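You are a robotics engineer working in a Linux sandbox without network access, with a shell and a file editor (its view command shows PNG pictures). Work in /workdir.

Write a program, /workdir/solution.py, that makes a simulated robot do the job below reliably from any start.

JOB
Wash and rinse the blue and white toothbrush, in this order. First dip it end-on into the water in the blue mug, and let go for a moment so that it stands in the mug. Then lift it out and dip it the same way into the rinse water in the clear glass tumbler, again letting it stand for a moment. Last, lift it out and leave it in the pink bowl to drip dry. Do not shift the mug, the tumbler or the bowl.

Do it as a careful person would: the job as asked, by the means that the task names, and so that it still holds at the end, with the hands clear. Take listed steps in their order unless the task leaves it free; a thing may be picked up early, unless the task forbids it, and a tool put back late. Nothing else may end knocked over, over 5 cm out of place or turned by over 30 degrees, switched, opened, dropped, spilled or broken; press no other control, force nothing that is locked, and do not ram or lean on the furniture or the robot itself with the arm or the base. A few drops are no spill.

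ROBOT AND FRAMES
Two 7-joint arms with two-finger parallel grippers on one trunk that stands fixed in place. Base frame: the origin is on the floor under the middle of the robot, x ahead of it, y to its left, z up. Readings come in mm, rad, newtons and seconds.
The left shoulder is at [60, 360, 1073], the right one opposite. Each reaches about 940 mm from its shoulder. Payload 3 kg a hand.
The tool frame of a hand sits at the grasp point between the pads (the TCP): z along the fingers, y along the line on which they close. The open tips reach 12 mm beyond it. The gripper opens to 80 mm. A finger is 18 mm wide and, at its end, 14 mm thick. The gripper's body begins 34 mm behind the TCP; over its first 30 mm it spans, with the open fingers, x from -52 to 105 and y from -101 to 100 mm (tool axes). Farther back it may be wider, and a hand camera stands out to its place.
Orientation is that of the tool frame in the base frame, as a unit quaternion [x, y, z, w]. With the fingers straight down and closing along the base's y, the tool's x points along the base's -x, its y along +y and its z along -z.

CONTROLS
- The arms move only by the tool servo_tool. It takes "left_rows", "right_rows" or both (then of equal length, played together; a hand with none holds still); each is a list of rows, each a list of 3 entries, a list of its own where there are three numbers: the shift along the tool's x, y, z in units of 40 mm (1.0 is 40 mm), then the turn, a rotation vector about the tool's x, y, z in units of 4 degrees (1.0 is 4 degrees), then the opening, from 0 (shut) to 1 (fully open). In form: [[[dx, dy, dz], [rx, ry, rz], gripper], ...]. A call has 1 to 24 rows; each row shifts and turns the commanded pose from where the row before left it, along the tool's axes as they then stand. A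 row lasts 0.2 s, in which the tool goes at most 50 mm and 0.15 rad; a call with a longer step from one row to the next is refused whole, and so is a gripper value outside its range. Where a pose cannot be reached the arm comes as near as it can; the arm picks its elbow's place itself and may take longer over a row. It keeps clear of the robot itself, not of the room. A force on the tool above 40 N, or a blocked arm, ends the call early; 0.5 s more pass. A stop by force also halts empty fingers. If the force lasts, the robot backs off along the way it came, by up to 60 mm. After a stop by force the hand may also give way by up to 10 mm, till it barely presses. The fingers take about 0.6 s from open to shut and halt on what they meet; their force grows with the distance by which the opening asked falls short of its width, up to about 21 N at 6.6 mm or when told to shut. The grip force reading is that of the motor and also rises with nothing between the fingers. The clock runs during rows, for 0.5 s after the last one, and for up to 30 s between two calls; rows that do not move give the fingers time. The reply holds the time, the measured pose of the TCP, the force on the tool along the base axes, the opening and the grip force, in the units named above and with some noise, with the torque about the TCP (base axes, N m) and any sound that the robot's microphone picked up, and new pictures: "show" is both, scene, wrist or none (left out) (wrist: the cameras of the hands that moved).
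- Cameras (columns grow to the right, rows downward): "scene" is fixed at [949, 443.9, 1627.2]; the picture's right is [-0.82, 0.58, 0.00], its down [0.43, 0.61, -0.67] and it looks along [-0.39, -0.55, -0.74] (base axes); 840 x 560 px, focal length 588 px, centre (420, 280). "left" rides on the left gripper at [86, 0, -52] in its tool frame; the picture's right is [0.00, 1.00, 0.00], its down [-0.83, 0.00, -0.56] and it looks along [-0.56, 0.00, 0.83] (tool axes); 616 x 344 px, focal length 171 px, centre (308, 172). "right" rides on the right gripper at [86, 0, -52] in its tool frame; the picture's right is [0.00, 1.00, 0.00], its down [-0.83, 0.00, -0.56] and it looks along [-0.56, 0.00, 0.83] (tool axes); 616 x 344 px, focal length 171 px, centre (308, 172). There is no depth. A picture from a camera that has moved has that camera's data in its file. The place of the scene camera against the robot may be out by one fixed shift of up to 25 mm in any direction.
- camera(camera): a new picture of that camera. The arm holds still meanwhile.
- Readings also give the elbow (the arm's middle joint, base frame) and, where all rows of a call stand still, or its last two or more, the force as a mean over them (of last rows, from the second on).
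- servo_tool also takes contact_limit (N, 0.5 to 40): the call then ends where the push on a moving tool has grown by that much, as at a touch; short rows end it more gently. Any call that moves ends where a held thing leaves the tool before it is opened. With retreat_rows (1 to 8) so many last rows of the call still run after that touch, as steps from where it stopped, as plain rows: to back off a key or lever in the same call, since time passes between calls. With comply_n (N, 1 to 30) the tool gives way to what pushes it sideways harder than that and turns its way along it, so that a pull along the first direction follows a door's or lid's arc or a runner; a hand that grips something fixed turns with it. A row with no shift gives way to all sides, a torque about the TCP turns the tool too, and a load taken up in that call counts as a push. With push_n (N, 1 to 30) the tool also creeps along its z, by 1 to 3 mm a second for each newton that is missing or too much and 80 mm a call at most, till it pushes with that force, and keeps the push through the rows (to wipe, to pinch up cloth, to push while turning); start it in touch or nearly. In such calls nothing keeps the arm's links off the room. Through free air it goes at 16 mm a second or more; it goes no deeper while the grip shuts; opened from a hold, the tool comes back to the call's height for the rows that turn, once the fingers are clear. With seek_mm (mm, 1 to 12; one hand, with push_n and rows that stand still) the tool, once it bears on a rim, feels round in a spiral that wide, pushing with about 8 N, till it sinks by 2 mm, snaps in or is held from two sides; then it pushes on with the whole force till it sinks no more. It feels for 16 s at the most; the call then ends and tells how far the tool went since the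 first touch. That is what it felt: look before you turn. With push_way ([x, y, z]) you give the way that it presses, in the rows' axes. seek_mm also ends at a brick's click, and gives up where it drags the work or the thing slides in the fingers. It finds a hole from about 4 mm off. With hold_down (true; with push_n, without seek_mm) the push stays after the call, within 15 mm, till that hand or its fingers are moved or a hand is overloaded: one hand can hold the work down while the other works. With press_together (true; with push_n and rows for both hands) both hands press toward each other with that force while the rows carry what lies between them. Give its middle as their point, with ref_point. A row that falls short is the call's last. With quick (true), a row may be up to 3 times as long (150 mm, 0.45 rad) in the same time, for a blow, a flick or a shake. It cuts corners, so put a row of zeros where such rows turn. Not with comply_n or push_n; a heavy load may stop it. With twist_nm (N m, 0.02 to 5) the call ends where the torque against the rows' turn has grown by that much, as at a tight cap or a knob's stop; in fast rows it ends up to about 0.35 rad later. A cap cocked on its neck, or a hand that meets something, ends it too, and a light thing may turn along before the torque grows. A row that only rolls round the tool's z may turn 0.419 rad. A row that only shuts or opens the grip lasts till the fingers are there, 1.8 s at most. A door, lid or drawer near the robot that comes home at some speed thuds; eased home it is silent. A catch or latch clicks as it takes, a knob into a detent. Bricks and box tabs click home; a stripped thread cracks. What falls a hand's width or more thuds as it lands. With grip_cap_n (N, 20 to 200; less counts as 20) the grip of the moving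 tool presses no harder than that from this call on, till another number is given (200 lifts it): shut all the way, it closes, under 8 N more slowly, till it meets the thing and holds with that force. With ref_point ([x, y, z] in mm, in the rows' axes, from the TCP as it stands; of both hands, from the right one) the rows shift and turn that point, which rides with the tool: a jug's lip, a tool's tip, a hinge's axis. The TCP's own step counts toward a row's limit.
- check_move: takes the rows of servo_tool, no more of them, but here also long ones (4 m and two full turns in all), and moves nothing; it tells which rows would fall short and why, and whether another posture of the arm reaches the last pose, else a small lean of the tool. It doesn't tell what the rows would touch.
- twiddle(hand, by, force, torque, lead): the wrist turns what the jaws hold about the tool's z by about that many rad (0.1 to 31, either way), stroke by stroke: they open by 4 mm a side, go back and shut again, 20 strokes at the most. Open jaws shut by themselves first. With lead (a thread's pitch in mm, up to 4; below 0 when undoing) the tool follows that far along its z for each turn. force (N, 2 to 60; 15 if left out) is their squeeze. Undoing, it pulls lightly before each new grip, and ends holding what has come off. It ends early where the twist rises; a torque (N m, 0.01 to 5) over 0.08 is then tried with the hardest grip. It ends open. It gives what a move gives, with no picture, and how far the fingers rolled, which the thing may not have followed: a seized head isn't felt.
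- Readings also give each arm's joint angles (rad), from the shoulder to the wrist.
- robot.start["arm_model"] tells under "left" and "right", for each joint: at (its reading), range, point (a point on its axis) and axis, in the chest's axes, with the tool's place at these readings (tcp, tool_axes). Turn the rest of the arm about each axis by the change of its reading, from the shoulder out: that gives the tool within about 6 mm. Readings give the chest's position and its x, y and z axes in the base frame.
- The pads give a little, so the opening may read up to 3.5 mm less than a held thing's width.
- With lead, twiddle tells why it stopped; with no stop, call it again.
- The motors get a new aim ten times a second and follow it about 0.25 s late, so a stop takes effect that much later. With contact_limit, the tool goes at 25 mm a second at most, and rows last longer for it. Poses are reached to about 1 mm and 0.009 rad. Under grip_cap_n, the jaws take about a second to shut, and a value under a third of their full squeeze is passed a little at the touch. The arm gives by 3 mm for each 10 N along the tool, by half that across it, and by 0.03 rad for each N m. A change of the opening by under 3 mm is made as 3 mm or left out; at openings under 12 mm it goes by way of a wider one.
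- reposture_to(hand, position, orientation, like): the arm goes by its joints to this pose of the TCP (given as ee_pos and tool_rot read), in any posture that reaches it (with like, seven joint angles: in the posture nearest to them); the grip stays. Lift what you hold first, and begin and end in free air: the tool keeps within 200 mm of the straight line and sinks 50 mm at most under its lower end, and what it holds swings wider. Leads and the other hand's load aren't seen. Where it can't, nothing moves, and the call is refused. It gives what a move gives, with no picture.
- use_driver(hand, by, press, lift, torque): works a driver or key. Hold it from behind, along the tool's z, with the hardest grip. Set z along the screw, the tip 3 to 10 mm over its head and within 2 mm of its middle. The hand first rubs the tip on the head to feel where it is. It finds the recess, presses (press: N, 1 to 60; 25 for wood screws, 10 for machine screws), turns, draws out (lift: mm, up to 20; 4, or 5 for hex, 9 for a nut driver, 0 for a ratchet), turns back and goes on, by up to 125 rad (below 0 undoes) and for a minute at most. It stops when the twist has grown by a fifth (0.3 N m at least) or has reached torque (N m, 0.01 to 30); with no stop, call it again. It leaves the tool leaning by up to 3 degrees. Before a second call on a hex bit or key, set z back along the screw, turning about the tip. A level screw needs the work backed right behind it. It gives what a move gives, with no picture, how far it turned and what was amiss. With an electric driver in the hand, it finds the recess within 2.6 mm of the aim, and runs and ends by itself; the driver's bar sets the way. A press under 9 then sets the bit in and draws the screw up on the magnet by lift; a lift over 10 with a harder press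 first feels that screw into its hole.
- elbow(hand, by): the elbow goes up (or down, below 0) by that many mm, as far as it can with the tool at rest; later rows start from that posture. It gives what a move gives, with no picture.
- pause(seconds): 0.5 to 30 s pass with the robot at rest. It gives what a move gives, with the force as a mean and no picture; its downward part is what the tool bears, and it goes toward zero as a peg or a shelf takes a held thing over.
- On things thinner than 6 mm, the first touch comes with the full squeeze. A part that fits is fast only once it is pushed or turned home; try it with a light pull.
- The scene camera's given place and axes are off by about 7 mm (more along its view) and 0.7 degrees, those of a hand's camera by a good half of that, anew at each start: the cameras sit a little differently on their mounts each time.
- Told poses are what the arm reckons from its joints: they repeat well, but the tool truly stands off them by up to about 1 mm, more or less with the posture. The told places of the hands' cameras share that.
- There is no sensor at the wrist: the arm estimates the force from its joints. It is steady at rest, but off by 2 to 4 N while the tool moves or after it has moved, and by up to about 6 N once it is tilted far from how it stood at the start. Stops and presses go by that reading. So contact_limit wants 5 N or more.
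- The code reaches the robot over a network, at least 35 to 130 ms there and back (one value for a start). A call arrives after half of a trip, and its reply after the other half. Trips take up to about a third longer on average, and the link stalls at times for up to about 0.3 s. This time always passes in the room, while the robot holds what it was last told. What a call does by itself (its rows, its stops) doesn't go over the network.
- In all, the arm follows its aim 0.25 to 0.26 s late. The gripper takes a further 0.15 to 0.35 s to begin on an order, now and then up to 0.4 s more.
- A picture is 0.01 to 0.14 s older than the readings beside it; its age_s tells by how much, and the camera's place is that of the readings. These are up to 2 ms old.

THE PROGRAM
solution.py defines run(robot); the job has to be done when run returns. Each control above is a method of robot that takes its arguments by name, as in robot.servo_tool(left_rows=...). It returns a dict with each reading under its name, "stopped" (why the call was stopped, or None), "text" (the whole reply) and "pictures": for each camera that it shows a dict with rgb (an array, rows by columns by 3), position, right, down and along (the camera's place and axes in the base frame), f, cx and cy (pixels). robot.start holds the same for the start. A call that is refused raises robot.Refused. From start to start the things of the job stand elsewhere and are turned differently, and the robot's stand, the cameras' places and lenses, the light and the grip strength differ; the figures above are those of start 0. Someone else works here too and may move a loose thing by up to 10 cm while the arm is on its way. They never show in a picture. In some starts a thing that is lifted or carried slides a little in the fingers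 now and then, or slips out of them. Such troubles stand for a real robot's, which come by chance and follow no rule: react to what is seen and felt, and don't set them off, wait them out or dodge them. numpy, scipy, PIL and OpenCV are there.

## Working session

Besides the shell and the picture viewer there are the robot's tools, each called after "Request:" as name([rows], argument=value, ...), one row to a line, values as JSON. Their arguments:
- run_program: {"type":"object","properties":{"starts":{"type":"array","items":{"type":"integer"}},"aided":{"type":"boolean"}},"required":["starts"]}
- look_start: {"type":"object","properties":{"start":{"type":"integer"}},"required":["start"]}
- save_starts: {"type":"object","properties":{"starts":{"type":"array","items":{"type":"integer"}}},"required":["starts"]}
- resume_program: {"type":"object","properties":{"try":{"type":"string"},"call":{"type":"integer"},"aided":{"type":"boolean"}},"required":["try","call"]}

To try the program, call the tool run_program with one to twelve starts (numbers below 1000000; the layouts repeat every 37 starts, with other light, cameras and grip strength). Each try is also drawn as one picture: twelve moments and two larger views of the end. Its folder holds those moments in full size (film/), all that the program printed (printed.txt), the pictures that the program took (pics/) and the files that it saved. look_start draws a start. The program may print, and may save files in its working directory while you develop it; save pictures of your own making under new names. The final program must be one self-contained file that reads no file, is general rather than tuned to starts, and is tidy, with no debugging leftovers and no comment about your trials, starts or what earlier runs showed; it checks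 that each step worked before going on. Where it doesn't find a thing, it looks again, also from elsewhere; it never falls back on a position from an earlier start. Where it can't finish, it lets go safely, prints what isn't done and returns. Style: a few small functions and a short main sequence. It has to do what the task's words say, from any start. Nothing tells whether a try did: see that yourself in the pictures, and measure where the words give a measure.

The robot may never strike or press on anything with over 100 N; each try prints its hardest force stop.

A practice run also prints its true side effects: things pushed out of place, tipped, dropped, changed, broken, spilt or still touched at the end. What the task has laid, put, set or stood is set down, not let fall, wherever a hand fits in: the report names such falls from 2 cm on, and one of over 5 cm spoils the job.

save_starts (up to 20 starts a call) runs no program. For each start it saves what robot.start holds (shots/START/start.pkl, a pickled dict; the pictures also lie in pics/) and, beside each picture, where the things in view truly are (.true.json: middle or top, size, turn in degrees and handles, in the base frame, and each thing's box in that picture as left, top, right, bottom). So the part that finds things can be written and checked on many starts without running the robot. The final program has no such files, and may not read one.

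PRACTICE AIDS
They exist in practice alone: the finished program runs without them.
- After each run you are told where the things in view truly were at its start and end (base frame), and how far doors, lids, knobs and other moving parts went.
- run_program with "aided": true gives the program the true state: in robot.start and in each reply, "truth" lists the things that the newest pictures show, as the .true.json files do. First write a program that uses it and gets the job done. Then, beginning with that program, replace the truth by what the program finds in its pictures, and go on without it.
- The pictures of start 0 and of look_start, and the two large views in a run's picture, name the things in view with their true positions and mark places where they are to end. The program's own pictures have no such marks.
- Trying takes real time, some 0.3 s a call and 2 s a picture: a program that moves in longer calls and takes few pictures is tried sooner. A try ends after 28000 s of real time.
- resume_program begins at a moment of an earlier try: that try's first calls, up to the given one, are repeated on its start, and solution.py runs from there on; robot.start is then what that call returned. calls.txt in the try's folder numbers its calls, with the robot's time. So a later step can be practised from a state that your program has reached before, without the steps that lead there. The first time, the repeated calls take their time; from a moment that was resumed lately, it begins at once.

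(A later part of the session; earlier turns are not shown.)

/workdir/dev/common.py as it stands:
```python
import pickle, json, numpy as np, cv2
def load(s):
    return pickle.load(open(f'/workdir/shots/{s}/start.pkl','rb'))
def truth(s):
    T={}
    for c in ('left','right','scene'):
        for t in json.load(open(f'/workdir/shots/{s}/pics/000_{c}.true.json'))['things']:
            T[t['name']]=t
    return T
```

View /workdir/dev/m8.jpg

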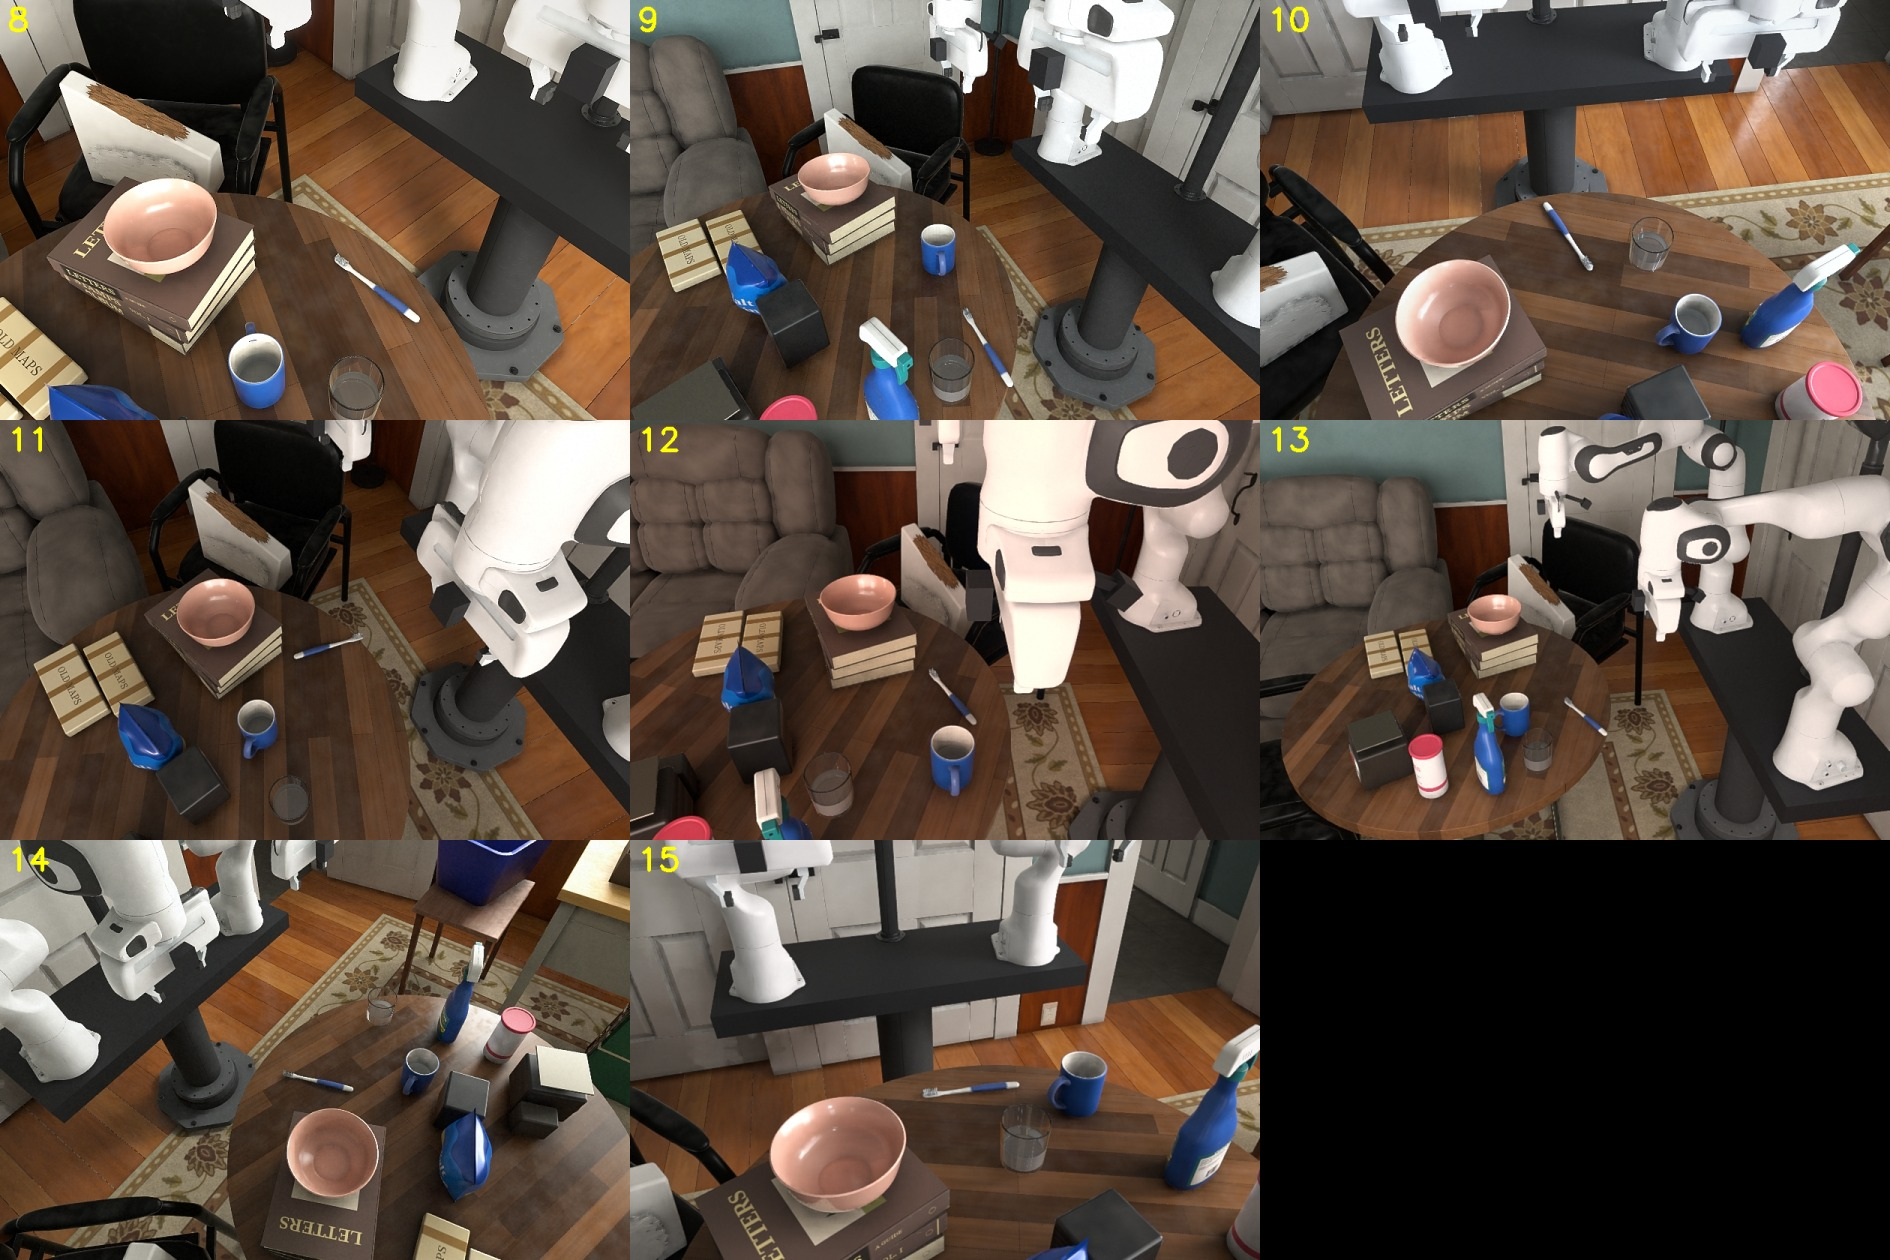

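View /workdir/dev/m24.jpg

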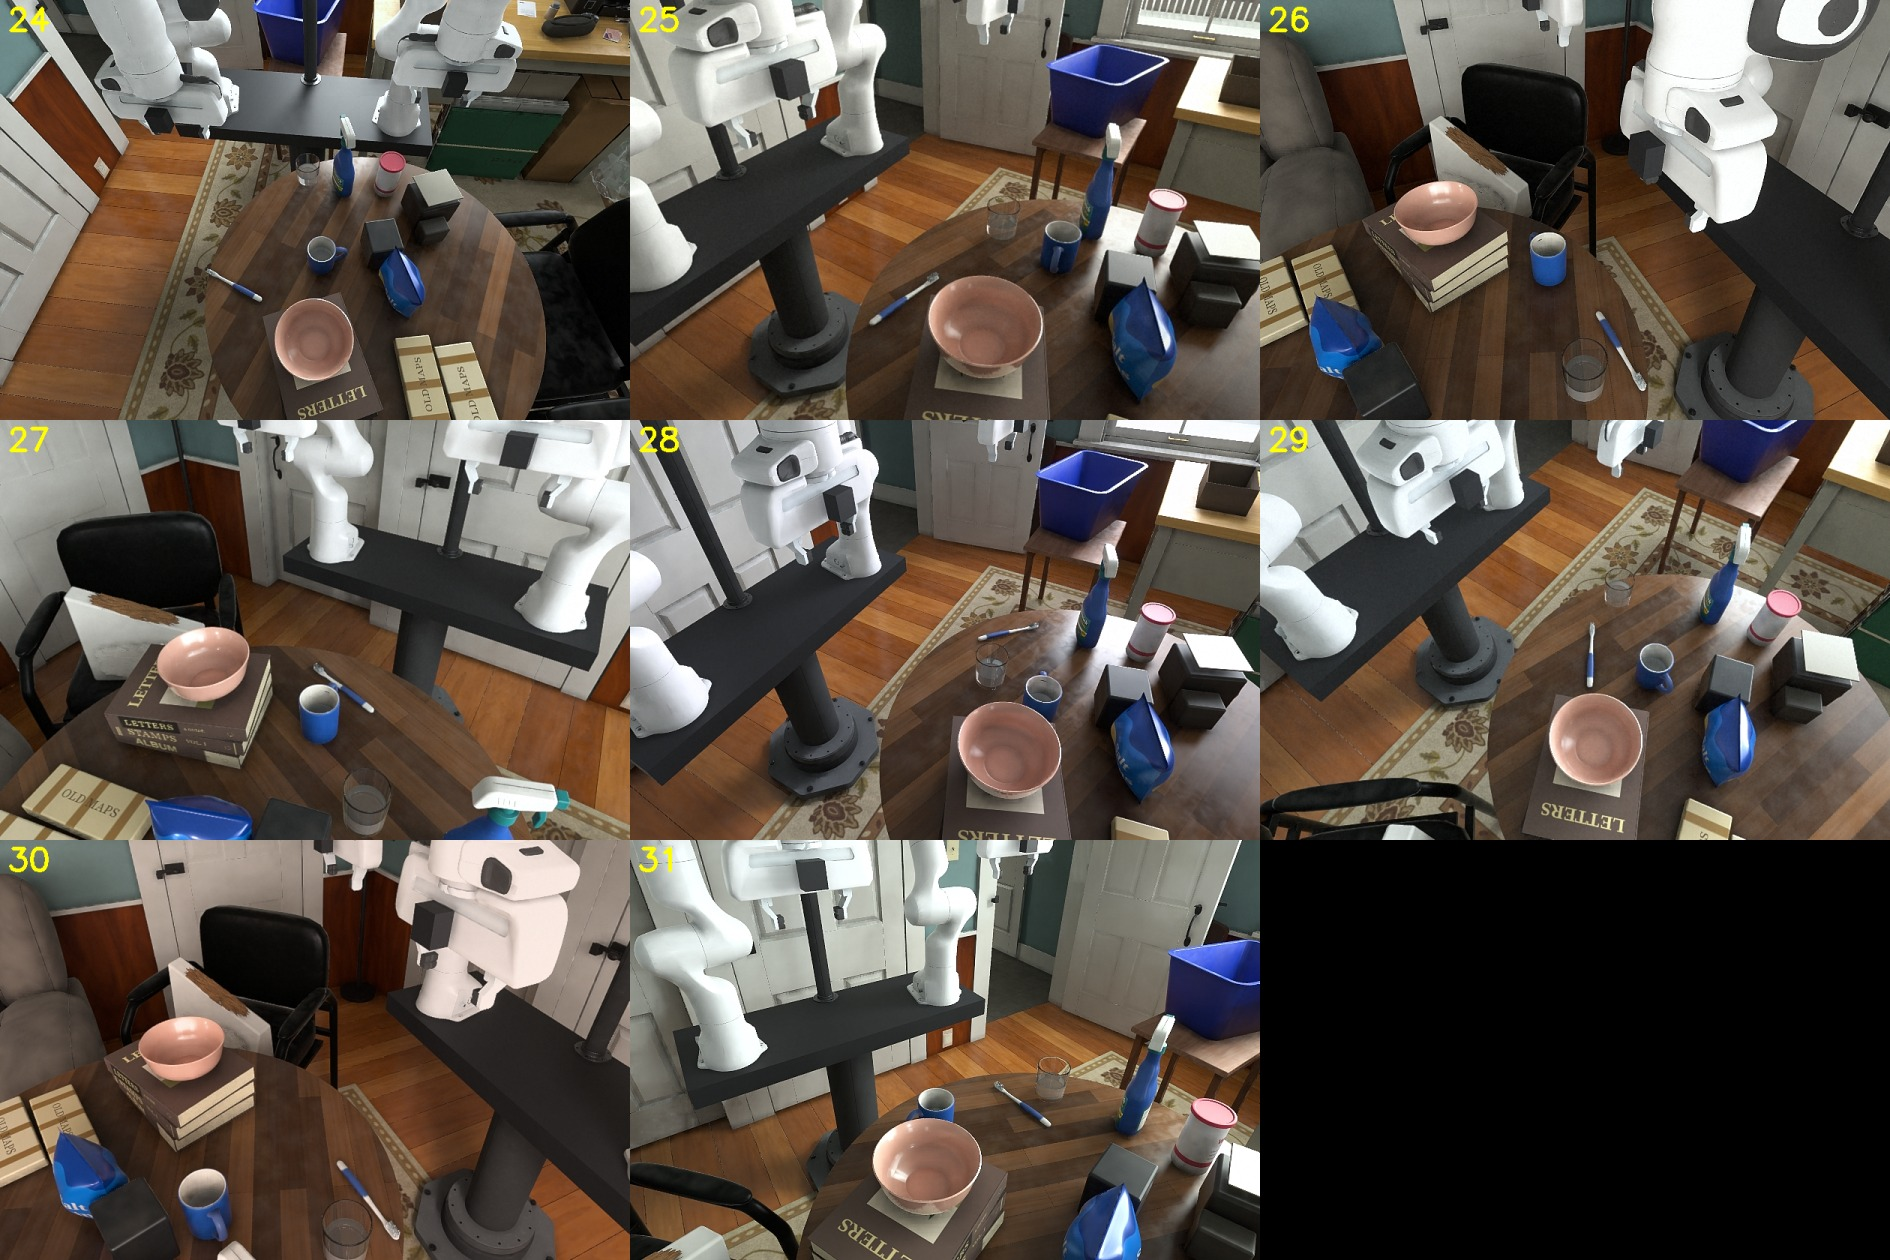

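```bash
cd /workdir/dev; python3 -c "
from common import *
def crop(s,cam,b,k):
    im=load(s)['pictures'][cam]['rgb']
    return cv2.resize(im[b[1]:b[3],b[0]:b[2]],None,fx=k,fy=k,interpolation=cv2.INTER_CUBIC)
a=crop(13,'scene',(340,0,640,280),3); b=crop(12,'scene',(420,80,720,380),3)[:840]
c=crop(8,'scene',(280,320,580,560),3); d=crop(15,'scene',(360,260,660,500),3)
cv2.imwrite('z.jpg',np.vstack([np.hstack([a,b]),np.hstack([c,d])])[...,::-1])
"

```

```text
(no output)
```

View /workdir/dev/z.jpg

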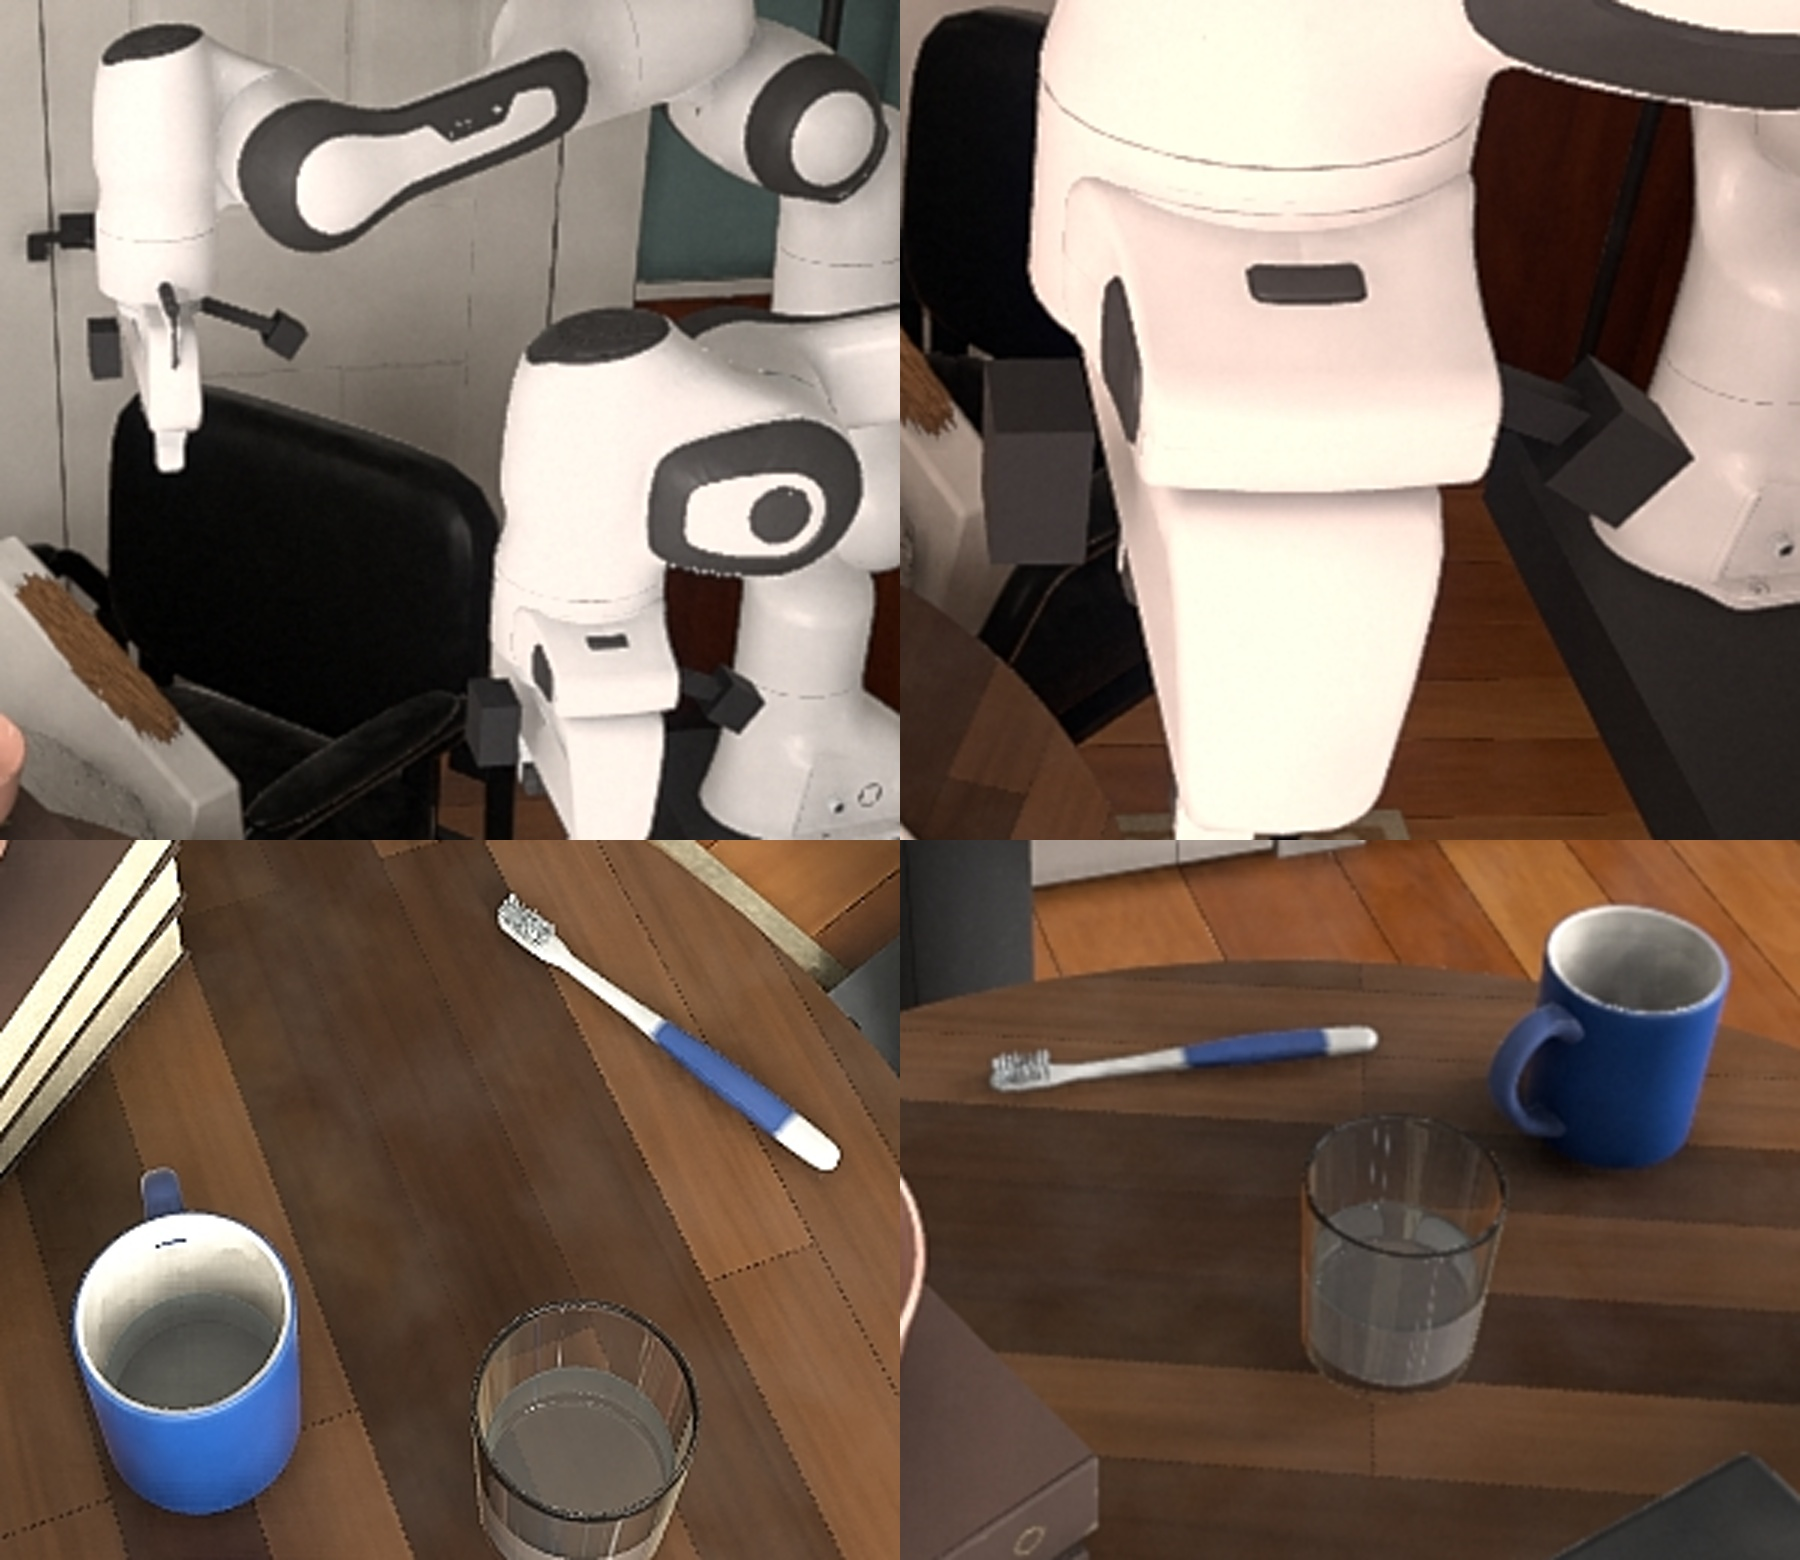

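```bash
cd /workdir/dev; cat > kin.py <<'E'
import numpy as np
from scipy.spatial.transform import Rotation as Rot
UP = np.array([0.0, 0.0, 1.0])

def unit(v):
    return v / np.linalg.norm(v, axis=-1, keepdims=True)

def rotmat(v):
    return Rot.from_rotvec(v).as_matrix()

def rotvec(m):
    return Rot.from_matrix(m).as_rotvec()

class Chain:
    REST = np.array([0.0, 0.2, 0.0, 1.7, 0.0, 1.7, -0.8])
    def __init__(self, start, name):
        m = start["arm_model"][name]
        chest, axes = np.array(start["chest position"]), np.array(start["chest axes"])
        self.at = np.array(m["at"])
        self.low, self.high = np.array(m["range"]).T
        self.point = chest + np.array(m["point"]) @ axes
        self.axis = unit(np.array(m["axis"]) @ axes)
        self.tcp = chest + np.array(m["tcp"]) @ axes
        self.tool = Rot.from_matrix((np.array(m["tool_axes"]) @ axes).T).as_matrix()

    def forward(self, q):
        turn, shift = np.tile(np.eye(3), (len(q), 1, 1)), np.zeros((len(q), 3))
        points, axes = [], []
        for j in range(7):
            points.append(turn @ self.point[j] + shift)
            axes.append(turn @ self.axis[j])
            turn = turn @ rotmat(np.outer(q[:, j] - self.at[j], self.axis[j]))
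            shift = points[-1] - turn @ self.point[j]
        return turn @ self.tcp + shift, turn @ self.tool, np.stack(points, 1), np.stack(axes, 1)

    def inverse(self, pos, rot, seed, steps=60):
        q = np.array(np.broadcast_to(seed, (len(pos), 7)))
        for i in range(steps):
            p, r, points, axes = self.forward(q)
            err = np.hstack([(pos - p) / 300, rotvec(rot @ r.transpose(0, 2, 1))])
            jac = np.concatenate([np.cross(axes, p[:, None] - points) / 300, axes], 2)
            inv = jac @ np.linalg.inv(jac.transpose(0, 2, 1) @ jac + 0.003 * np.eye(6))
            pull = (self.REST - q) * np.array([0, 0, .3, 0, .1, 0, 0]) * (i < steps - 15)
            step = pull + (inv @ (err - (pull[:, None] @ jac)[:, 0])[..., None])[..., 0]
            q += step / np.maximum(1, np.abs(step).max(1, keepdims=True) / 0.4)
            q = np.clip(q, self.low + 0.1, self.high - 0.1)
        return q, 300 * np.linalg.norm(err, axis=1)
E
cat > reach.py <<'E'
from common import *; from kin import *
d=load(0)
def grasp(tail,b,alpha,g):
    y=unit(np.cross(b,UP)); n=np.cross(y,b)  # n: upper side of the brush
    if n[2]<0: n=-n
    a=np.radians(alpha); z=b*np.sin(a)-n*np.cos(a); x=b*np.cos(a)+n*np.sin(a)
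    return tail+g*b, np.column_stack([x,np.cross(z,x),z])
C={h:Chain(d,h) for h in('left','right')}
for h in C:
    q=np.array([d[h+'_joint angles']]); print(C[h].forward(q)[0], d[h+'_ee_pos'])
def feas(h,poses):
    P=np.array([p for p,_ in poses]); R=np.array([r for _,r in poses]); best=np.full(len(P),1e9); m=np.zeros(len(P))
    for q7 in(0.5,-2.2):
        s=Chain.REST.copy(); s[6]=q7
        q,e=C[h].inverse(P,R,s); ok=(e<1)&(q[:,3]>0.55); m=np.maximum(m,ok*q[:,3])
    return m
for s in range(37):
    T=truth(s); out=[]
    t=T['toothbrush']; yaw=np.radians(t['yaw']); b=np.array([np.cos(yaw),np.sin(yaw),0])
    for h in C:
        o=h[0]+' pick'+''.join('%d'%(x>0) for x in feas(h,[grasp(np.array(t['centre'])-95*b,b,a,40) for a in(15,25,35)]))
        for n,lam,tip,z in(('mug',25,22,10),('tumbler',25,20,15),('pink bowl',55,30,12)):
            c=np.array(T[n]['centre']); c[2]=T[n]['foot_top_z'][0]+z
            if n=='mug':
                y=np.radians(T[n]['yaw']); c[:2]-=19*np.array([np.cos(y),np.sin(y)])
            o+=' '+n[0]
            for al,g in((35,40),(60,25),(90,20)):
                ps=[]
                for ph in np.radians(np.arange(0,360,15)):
                    u=np.array([np.cos(ph),np.sin(ph),0]); b2=u*np.sin(np.radians(lam))-UP*np.cos(np.radians(lam))
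                    ps.append(grasp(c+tip*u-190*b2,b2,al,g))
                o+=' %2d'%(feas(h,ps)>0).sum()
        out.append(o)
    print('%2d'%s,' | '.join(out))
E
time python3 reach.py
```

```text
[[ 509.32608114  235.81327488 1255.44074188]] [509.4, 236.1, 1254.9]
[[ 483.74607858 -203.48866849 1236.19707932]] [483.3, -203.3, 1235.3]
 0 l pick111 m 20 21 24 t 20 21 17 p  0  4  7 | r pick000 m 20 21 20 t  0  0  4 p 10  9 11
 1 l pick000 m 20 22 22 t 21 21 23 p  0  4  9 | r pick111 m 20 21 24 t 21 21 23 p  0  0  5
 2 l pick111 m  9  4  8 t 20 21 18 p  0  4  7 | r pick111 m  0  0  4 t  0  0  4 p 10  9 11
 3 l pick111 m  0  0  4 t 20 21 19 p  0  0  3 | r pick111 m  0  0  6 t  0  0  5 p 11 11 12
 4 l pick000 m 20 22 24 t 19 22 23 p  0  2  6 | r pick011 m 20 21 24 t 17 21 13 p 11 10 11
 5 l pick111 m 12  9 10 t 10  6  9 p  0  2  6 | r pick000 m  0  0  5 t  0  0  0 p 11 10 11
 6 l pick000 m 20 21 19 t 21 21 24 p  0  4  9 | r pick100 m 12  8 10 t 19 21 23 p  0  0  5
 7 l pick000 m 20 21 24 t 20 21 24 p  0  4  9 | r pick111 m 20 22 22 t 20 21 23 p  0  0  5
 8 l pick111 m  0  0  6 t 19 21 14 p  0  2  6 | r pick111 m  0  0  6 t  4  0  7 p 11 10 11
 9 l pick111 m 21 21 16 t 20 22 17 p  0  2  6 | r pick000 m 20 21 18 t  0  0  0 p 11 10 11
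10 l pick111 m  9  5 10 t 20 21 20 p  0  2  6 | r pick111 m  0  0  0 t 14 12 10 p 11 10 11
11 l pick000 m  2  0  6 t 13 12 10 p  0  2  6 | r pick111 m  0  0  6 t  0  0  0 p 11 10 11
12 l pick111 m 20 21 23 t 12  9 10 p  0  4  7 | r pick111 m 15 17 11 t  0  0  0 p 10  9 11
13 l pick111 m 14 21 12 t 20 22 17 p  0  2  6 | r pick111 m  0  0  5 t  0  0  1 p 11 10 11
14 l pick100 m  4  0  7 t 20 21 24 p  0  2  6 | r pick100 m  0  0  0 t  0  0  5 p 11 10 11
15 l pick111 m 20 21 24 t 15 18 10 p  0  2  6 | r pick111 m  7  0  8 t  9  4  9 p 11 10 11
16 l pick111 m 12  9 10 t 20 21 24 p  0  2  6 | r pick111 m  0  0  5 t 17 21 13 p 11 10 11
17 l pick000 m  0  0  6 t 20 22 17 p  0  2  6 | r pick100 m  0  0  4 t  0  0  2 p 11 10 11
18 l pick111 m 17 22 13 t 16 21 14 p  0  2  6 | r pick000 m 20 21 24 t  0  0  6 p 11 10 11
19 l pick111 m  4  0  6 t 20 22 24 p  0  4  7 | r pick111 m  0  0  4 t  0  0  5 p 10  9 11
20 l pick111 m 16 22 12 t 20 22 17 p  0  4  7 | r pick111 m  9  4  8 t  0  0  2 p 10  9 11
21 l pick111 m  3  0  6 t 14 16 11 p  0  0  3 | r pick111 m  9  5  8 t  0  0  5 p 11 11 12
22 l pick000 m 15 19 11 t 20 21 18 p  0  0  3 | r pick111 m 11  8 10 t 10  6  8 p 11 11 12
23 l pick110 m 15 15 12 t 20 21 24 p  0  2  6 | r pick111 m  0  0  4 t  0  0  5 p 11 10 11
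24 l pick000 m 20 21 23 t 21 21 21 p  0  4  9 | r pick000 m 14 16 10 t 21 21 23 p  0  0  5
25 l pick000 m 11  7 10 t 20 21 24 p  0  2  6 | r pick111 m  0  0  3 t 10  7  9 p 11 10 11
26 l pick111 m 15 18 11 t 20 22 22 p  0  0  3 | r pick111 m 20 21 23 t 15 18 10 p 11 11 12
27 l pick111 m 16 21 12 t  9  5  9 p  0  4  7 | r pick110 m 15 16 12 t  0  0  0 p 10  9 11
28 l pick111 m  6  0  8 t 20 22 17 p  0  4  7 | r pick111 m  0  0  4 t 15 19 11 p 10  9 11
29 l pick000 m  8  0  8 t 20 21 23 p  0  2  6 | r pick111 m  0  0  5 t 13 10 10 p 11 10 11
30 l pick111 m  0  0  6 t 20 21 24 p  0  2  6 | r pick111 m  0  0  2 t  0  0  6 p 11 10 11
31 l pick110 m 21 21 17 t 20 22 24 p  0  4  7 | r pick000 m 20 21 21 t  0  0  4 p 10  9 11
32 l pick111 m 11  8  9 t 20 21 18 p  0  4  7 | r pick111 m  0  0  0 t  0  0  0 p 10  9 11
33 l pick000 m 14 15 10 t 20 21 23 p  0  2  6 | r pick111 m  0  0  7 t 15 21 11 p 11 10 11
34 l pick111 m  0  0  5 t 19 21 24 p  0  2  6 | r pick111 m  6  0  8 t  0  0  7 p 11 10 11
35 l pick100 m 13 13 10 t  0  0  6 p  0  2  6 | r pick000 m 20 21 24 t  8  4  8 p 11 10 11
36 l pick111 m 18 21 14 t 20 21 19 p  0  0  3 | r pick111 m 19 21 23 t  0  0  4 p 11 11 12
real	0m48.102s
user	0m47.644s
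sys	0m0.424s
```

```bash
cd /workdir/dev; cat > mot.py <<'E'

class Arm(Chain):
    def __init__(self, robot, name):
        super().__init__(robot.start, name)
        self.robot, self.name, self.opening = robot, name, 1.0
        self.read(robot.start)

    def read(self, reply):
        self.reply = reply
        self.pos = np.array(reply[self.name + "_ee_pos"])
        self.rot = Rot.from_quat(reply[self.name + "_tool_rot"]).as_matrix()
        self.q = np.array(reply[self.name + "_joint angles"])
        self.width = reply[self.name + "_gripper_width"]
        return reply

    def rows(self, poses, step):
        rows, pos, rot = [], self.pos, self.rot
        for p, r in poses:
            shift, turn = p - pos, rotvec(rot.T @ r)
            n = int(max(np.linalg.norm(shift) / step, np.linalg.norm(turn) / (step / 330))) + 1
            for _ in range(n):
                rows.append([(rot.T @ shift / n / 40).tolist(), (np.degrees(turn) / n / 4).tolist(), self.opening])
                rot = rot @ rotmat(turn / n)
            pos = p
        return rows

    def move(self, poses, step=40.0, **kw):
        rows = self.rows(poses, step)
        for i in range(0, len(rows), 24):
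            r = self.read(self.robot.servo_tool(**{self.name + "_rows": rows[i:i + 24]}, **kw))
            if r["stopped"]:
                print("STOP", r["stopped"]); break
        print(self.name, 't', r['clock'], 'err', (self.pos - poses[-1][0]).round(1), np.degrees(rotvec(self.rot.T @ poses[-1][1])).round(2), 'q', self.q, 'F', r[self.name+'_contact_force'], 'w', self.width)
        return r

    def grip(self, opening, **kw):
        self.opening = opening
        r = self.read(self.robot.servo_tool(**{self.name + "_rows": [[[0, 0, 0], [0, 0, 0], opening]] * 3}, **kw))
        print('grip', self.width, r[self.name+'_grasp_force'], r['clock'], r['stopped'])

    def look(self):
        r = self.robot.camera(camera=self.name)
        return r

def grasp(tail, b, theta, g, rho=0):
    y = unit(np.cross(b, UP)); n = np.cross(y, b)
    if n[2] < 0: n = -n
    n = rotmat(b * np.radians(rho)) @ n
    a = np.radians(theta)
    if theta > 90: n = -n
    z = b * np.sin(a) - n * np.cos(a); x = b * np.cos(a) + n * np.sin(a)
    return tail + g * b, np.column_stack([x, np.cross(z, x), z])

def things(r):
    return {t['name']: t for t in r['truth']} if isinstance(r['truth'], list) else r['truth']

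def leaning(c, az, lam, tip):
    u = np.array([np.cos(np.radians(az)), np.sin(np.radians(az)), 0]); b = u * np.sin(np.radians(lam)) - UP * np.cos(np.radians(lam))
    return c + tip * u - 190 * b, b
E
cat > e1.py <<'E'

def run(robot):
    print(robot.start['truth'])
    T = things(robot.start)
    L, R = Arm(robot, 'left'), Arm(robot, 'right')
    down = np.diag([-1., 1, -1])
    R.move([(np.array([450, -450, 1250.]), down)])
    tilt = rotmat([0, np.radians(14), 0]) @ down
    for y in (300, 240, 180, 120, 60, 0):
        L.move([(np.array([540, y, 1150.]), tilt)]); r = L.look()
    print(r['text']); print(r.keys())
    t = T['toothbrush']; yaw = np.radians(t['yaw']); b = np.array([np.cos(yaw), np.sin(yaw), 0])
    tail = np.array(t['centre']) - 95 * b; tail[2] = 757
    p, r = grasp(tail, b, 30, 45)
    L.opening = 0.5
    L.move([(p + 250 * UP, r)]); L.look()
    L.move([(p + 100 * UP, r)]); L.look()
    L.move([(p + 40 * UP, r)]); L.look()
    L.move([(p + 6 * UP, r)], 10); L.look()
    L.grip(0); print(L.look()['truth'])
    L.move([(p + 250 * UP, r)]); print(L.look()['truth'])
    m = T['mug']; y = np.radians(m['yaw']); c = np.array(m['centre']) - 19 * np.array([np.cos(y), np.sin(y), 0]); c[2] = 765
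    tail, b = leaning(c, -120, 23, 20)
    p, r = grasp(tail, b, 30, 45)
    L.move([(p - 120 * b, r)]); print(L.look()['truth']); robot.camera(camera='scene')
    L.move([(p, r)], 15); print(L.look()['truth']); robot.camera(camera='scene')
    L.grip(0.6); print(L.look()['truth']); robot.pause(seconds=2); print(L.look()['truth']); robot.camera(camera='scene')
    L.move([(p - 60 * r[:, 2], r)], 15); print(L.look()['truth']); robot.camera(camera='scene')
E
cat kin.py mot.py e1.py > ../solution.py
```

```text
(no output)
```

Request:
run_program(starts=[0], aided=true)

```text
start 0: the program ran to its end; ended at 30 s after 39 calls; force stops 1, the hardest at 50 N; side effects: none; picture: runs/003_start0/film.png
truly, at the start (base frame, mm): toothbrush middle [629.0, 188.0, 758.0], turned -86.0 degrees; mug middle [600.0, 7.0, 797.0], turned -152.0 degrees; tumbler middle [728.0, 218.0, 796.0], turned 171.0 degrees; pink bowl middle [835.0, -180.0, 899.0], turned 90.0 degrees
truly, at the end (base frame, mm): toothbrush middle [629.0, 188.0, 758.0], turned -86.0 degrees; mug middle [600.0, 7.0, 797.0], turned -152.0 degrees; tumbler middle [728.0, 219.0, 796.0], turned 170.0 degrees; pink bowl middle [835.0, -180.0, 899.0], turned 90.0 degrees; book middle [850.0, -212.0, 842.0], turned 114.0 degrees; book middle [850.0, -216.0, 805.0], turned 111.0 degrees; book middle [850.0, -220.0, 768.0], turned 108.0 degrees; black tea tin middle [995.0, 125.0, 807.0], turned 105.0 degrees; spray bottle middle [870.0, 365.0, 885.0], turned -70.0 degrees
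truly, parts that move: spray bottle trigger turns from 0 (shut) to 20 (open) degrees: -0 at the start, -0 to -0 on the way, -0 at the end
850.0, -212.0, 842.0], 'size': [270.0, 200.0, 37.0], 'yaw': 114.0, 'tilt': 0, 'foot_top_z': [824.0, 861.0]}, {'name': 'book', 'centre': [850.0, -216.0, 805.0], 'size': [270.0, 200.0, 37.0], 'yaw': 111.0, 'tilt': 0, 'foot_top_z': [787.0, 824.0]}, {'name': 'book', 'centre': [850.0, -220.0, 768.0], 'size': [270.0, 200.0, 37.0], 'yaw': 108.0, 'tilt': 0, 'foot_top_z': [750.0, 787.0]}, {'name': 'black tea tin', 'centre': [995.0, 125.0, 807.0], 'size': [100.0, 90.0, 115.0], 'yaw': 105.0, 'tilt': 0, 'foot_top_z': [750.0, 865.0]}, {'name': 'spray bottle', 'centre': [870.0, 365.0, 885.0], 'size': [111.0, 58.0, 270.0], 'yaw': -70.0, 'tilt': 0, 'foot_top_z': [750.0, 1020.0]}, {'name': 'spray bottle trigger', 'centre': [857.0, 400.0, 975.0], 'handles': [[855.0, 406.0, 970.0]], 'moves': 'turns', 'axis': [-0.94, -0.34, 0.0], 'pivot': [859.0, 396.0, 998.0], 'now': -0.0, 'shut_open': [0.0, 20.0]}, {'name': 'blue cracker bag', 'centre': [1050.0, 5.0, 822.0], 'size': [140.0, 104.0, 145.0], 'yaw': 112.0, 'tilt': 0, 'foot_top_z': [750.0, 895.0]}]
left t 30.3 err [-0.  -0.1  0.5] [ 0.08 -0.15 -0.19] q [ 0.878  0.541 -0.206  1.686 -0.59   1.124  2.054] F [2.0, -0.6, 0.4] w 48.3
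[{'name': 'toothbrush', 'centre': [629.0, 188.0, 758.0], 'size': [190.0, 15.0, 17.0], 'yaw': -86.0, 'tilt': 0, 'foot_top_z': [750.0, 767.0], 'handles': [[626.0, 226.0, 754.0]]}, {'name': 'mug', 'centre': [600.0, 7.0, 797.0], 'size': [116.0, 78.0, 95.0], 'yaw': -152.0, 'tilt': 0, 'foot_top_z': [750.0, 845.0], 'handles': [[553.0, -19.0, 805.0]]}, {'name': 'tumbler', 'centre': [728.0, 219.0, 796.0], 'size': [80.0, 78.0, 92.0], 'yaw': 170.0, 'tilt': 0, 'foot_top_z': [750.0, 842.0]}, {'name': 'pink bowl', 'centre': [835.0, -180.0, 899.0], 'size': [170.0, 166.0, 76.0], 'yaw': 90.0, 'tilt': 0, 'foot_top_z': [861.0, 937.0]}, {'name': 'book', 'centre': [850.0, -212.0, 842.0], 'size': [270.0, 200.0, 37.0], 'yaw': 114.0, 'tilt': 0, 'foot_top_z': [824.0, 861.0]}, {'name': 'book', 'centre': [850.0, -216.0, 805.0], 'size': [270.0, 200.0, 37.0], 'yaw': 111.0, 'tilt': 0, 'foot_top_z': [787.0, 824.0]}, {'name': 'book', 'centre': [850.0, -220.0, 768.0], 'size': [270.0, 200.0, 37.0], 'yaw': 108.0, 'tilt': 0, 'foot_top_z': [750.0, 787.0]}, {'name': 'black tea tin', 'centre': [995.0, 125.0, 807.0], 'size': [100.0, 90.0, 115.0], 'yaw': 105.0, 'tilt': 0, 'foot_top_z': [750.0, 865.0]}, {'name': 'spray bottle', 'centre': [870.0, 365.0, 885.0], 'size': [111.0, 58.0, 270.0], 'yaw': -70.0, 'tilt': 0, 'foot_top_z': [750.0, 1020.0]}]
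```

```bash
cd /workdir/runs/003_start0; ls . pics film; grep -v "^\[{" printed.txt | cut -c1-400; cat calls.txt | cut -c1-150 | head -50
```

```text
.:
calls.txt
film
film.png
pics
printed.txt
solution.py

film:
00_0s.png
01_5s.png
02_5s.png
03_12s.png
04_17s.png
05_22s.png
06_22s.png
07_24s.png
08_29s.png
09_30s.png
10_30s.png
11_30s.png

pics:
000_left.json
000_left.png
000_right.json
000_right.png
000_scene.json
000_scene.png
003_left.json
003_left.png
005_left.json
005_left.png
008_left.json
008_left.png
010_left.json
010_left.png
012_left.json
012_left.png
014_left.json
014_left.png
017_left.json
017_left.png
019_left.json
019_left.png
021_left.json
021_left.png
023_left.json
023_left.png
026_left.json
026_left.png
028_left.json
028_left.png
030_left.json
030_left.png
031_scene.json
031_scene.png
033_left.json
033_left.png
034_scene.json
034_scene.png
036_left.json
036_left.png
038_left.json
038_left.png
039_scene.json
039_scene.png
041_left.json
041_left.png
042_scene.json
042_scene.png
right t 2.0 err [-0.5 -0.3  0.2] [ 0.11 -0.11  0.23] q [ 0.005 -0.496 -0.175  2.098 -0.082  1.536 -0.15 ] F [1.5, 1.3, 1.8] w 80.1
left t 3.3 err [-0.7 -0.7  0.7] [-0.14 -0.14  0.21] q [ 0.049 -0.084  0.061  1.923  0.033  1.546  0.108] F [-1.6, 0.3, 0.2] w 80.1
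left t 4.3 err [ 0.3 -0.4 -0.4] [ 0.16 -0.01 -0.33] q [ 0.101 -0.051  0.12   1.887  0.056  1.543  0.208] F [-1.1, 1.5, -0.1] w 80.1
left t 5.3 err [ 0.4  0.7 -0.5] [ 0.17 -0.14  0.48] q [0.154 0.    0.175 1.829 0.075 1.546 0.325] F [0.1, 2.7, 0.0] w 80.1
left t 6.3 err [-0.6  0.3  0.2] [ 0.01  0.45 -0.11] q [0.208 0.063 0.225 1.754 0.086 1.543 0.421] F [-0.8, 0.2, -0.9] w 80.1
left t 7.3 err [-0.1  0.   0. ] [-0.21 -0.36 -0.14] q [0.267 0.162 0.271 1.634 0.087 1.566 0.525] F [-0.5, 1.1, -0.5] w 80.1
left t 8.2 err [-0.3  0.5  0.9] [0.23 0.11 0.03] q [0.337 0.274 0.307 1.489 0.061 1.588 0.637] F [-1.4, -0.5, 1.2] w 80.1
taken
dict_keys(['stopped', 'text', 'taken', 'truth', 'pictures'])
left t 11.6 err [ 1.1 -1.1 -0.9] [-0.21 -0.36 -0.19] q [0.054 0.145 0.042 2.108 0.674 0.911 1.304] F [-2.5, 1.3, -1.2] w 40.0
left t 13.0 err [-0.2 -0.3  0. ] [ 0.11 -0.09  0.14] q [0.045 0.419 0.084 2.128 0.836 0.672 1.077] F [-2.7, 0.7, -1.9] w 40.0
left t 14.0 err [3.5 2.7 6.9] [-1.99  0.32 -0.84] q [0.024 0.541 0.122 2.098 0.927 0.559 0.946] F [0.3, 2.7, 12.7] w 40.0
STOP stopped in row 4 (left hand): the force on the tool passed its limit at 50 N (the readings are from after the stop); the commanded pose is now the measured one
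left t 15.3 err [ 7.2  3.4 33.9] [-6.43  1.08 -3.21] q [2.000e-03 5.530e-01 1.710e-01 2.117e+00 1.019e+00 4.470e-01 8.240e-01] F [-0.6, 0.4, -2.9] w 40.0
grip 0.0 16.6 17.1 None
left t 19.1 err [-0.4  0.1 -0.1] [ 0.15  0.06 -0.02] q [0.052 0.143 0.042 2.107 0.66  0.922 1.318] F [-2.8, 1.1, -3.0] w 0.0
left t 22.0 err [ 1.  -0.7 -0. ] [-0.06 -0.25  0.5 ] q [ 0.578  0.424  0.003  1.702 -0.71   1.168  1.976] F [1.9, -1.4, 0.7] w 0.0
left t 24.4 err [-0.1  0.9 -0.2] [0.17 0.28 0.  ] q [ 0.84   0.602 -0.23   1.73  -0.623  1.007  2.079] F [1.6, -1.1, 1.3] w 0.0
grip 48.3 0.2 26.1 None
left t 30.3 err [-0.  -0.1  0.5] [ 0.08 -0.15 -0.19] q [ 0.878  0.541 -0.206  1.686 -0.59   1.124  2.054] F [2.0, -0.6, 0.4] w 48.3
1 2.0 s servo_tool
2 3.3 s servo_tool
3 3.4 s camera
4 4.3 s servo_tool
5 4.3 s camera
6 5.3 s servo_tool
7 5.3 s camera
8 6.3 s servo_tool
9 6.3 s camera
10 7.3 s servo_tool
11 7.3 s camera
12 8.2 s servo_tool
13 8.3 s camera
14 11.6 s servo_tool
15 11.7 s camera
16 13.0 s servo_tool
17 13.1 s camera
18 14.0 s servo_tool
19 14.1 s camera
20 15.3 s servo_tool
21 15.4 s camera
22 17.1 s servo_tool
23 17.1 s camera
24 19.1 s servo_tool
25 19.1 s camera
26 22.0 s servo_tool
27 22.0 s camera
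28 22.1 s camera
29 24.4 s servo_tool
30 24.4 s camera
31 24.5 s camera
32 26.1 s servo_tool
33 26.1 s camera
34 28.6 s pause
35 28.7 s camera
36 28.7 s camera
37 30.3 s servo_tool
38 30.3 s camera
39 30.4 s camera
```

View /workdir/runs/003_start0/film.png

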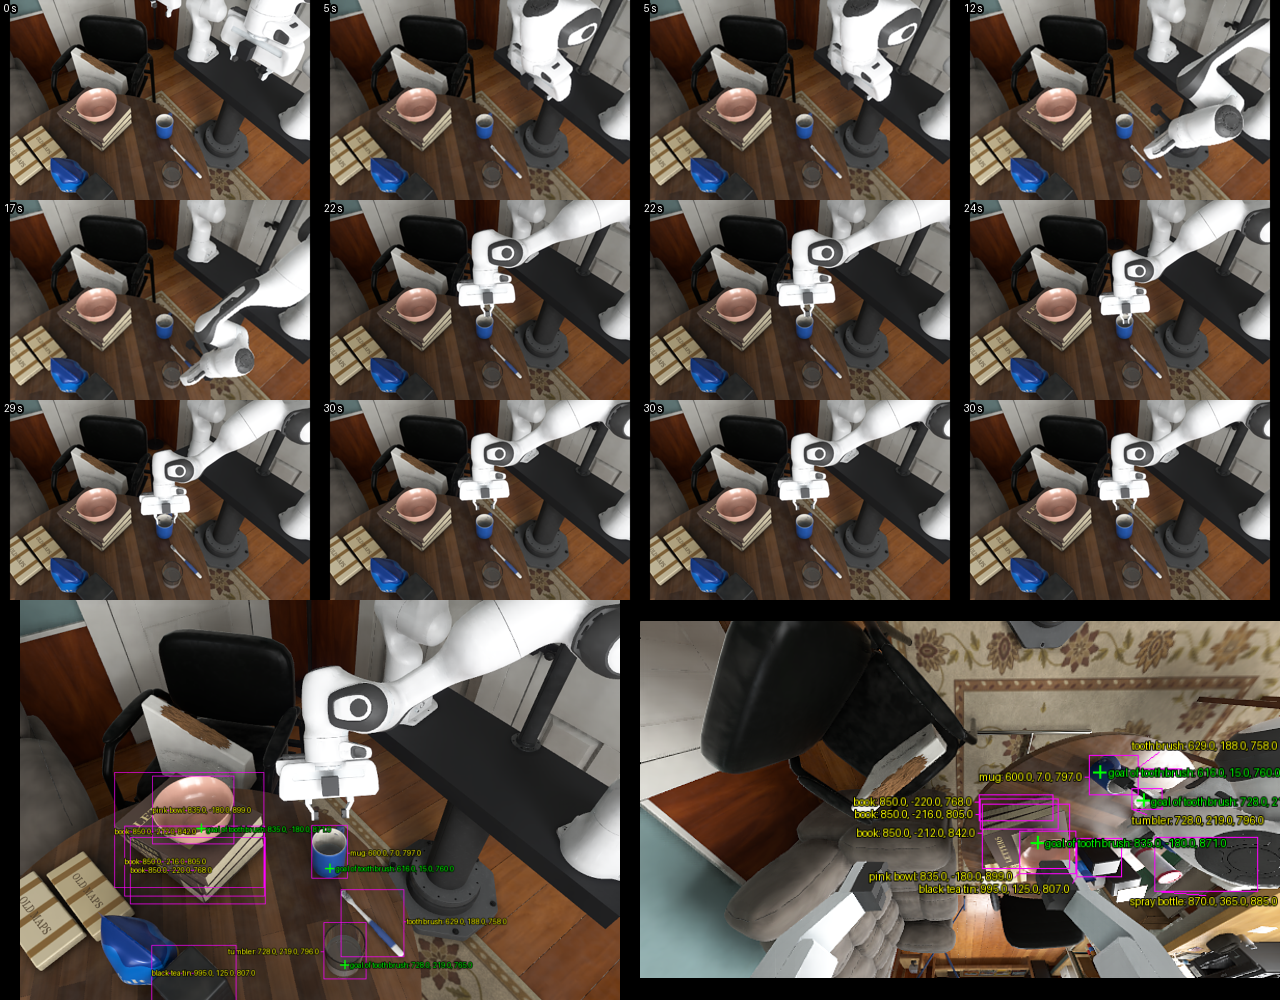

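```bash
cd /workdir/dev; cat >> common.py <<'E'
def pic(path):
    d=json.load(open(path[:-4]+'.json'))
    d={k:(np.array(v) if isinstance(v,list) else v) for k,v in d.items()}
    d['rgb']=cv2.imread(path)[...,::-1].copy(); return d
def sheet(paths,out,cols=3,k=1.0):
    ims=[]
    for p in paths:
        im=(cv2.imread(p) if isinstance(p,str) else np.ascontiguousarray(p[...,::-1]))
        if k!=1: im=cv2.resize(im,None,fx=k,fy=k,interpolation=cv2.INTER_CUBIC if k>1 else cv2.INTER_AREA)
        if isinstance(p,str): cv2.putText(im,p.split('/')[-1][:-4],(5,18),0,0.6,(0,255,255),2)
        ims.append(im)
    H=max(i.shape[0] for i in ims); W=max(i.shape[1] for i in ims)
    ims=[np.pad(i,((0,H-i.shape[0]),(0,W-i.shape[1]),(0,0))) for i in ims]
    while len(ims)%cols: ims.append(np.zeros_like(ims[0]))
    cv2.imwrite(out,np.vstack([np.hstack(ims[i:i+cols]) for i in range(0,len(ims),cols)]),[cv2.IMWRITE_JPEG_QUALITY,92])
E
python3 -c "
from common import *
sheet(['../runs/003_start0/pics/%03d_left.png'%i for i in (3,10,14,17,19,21,26,30,33)],'z.jpg')
"
```

```text
(no output)
```

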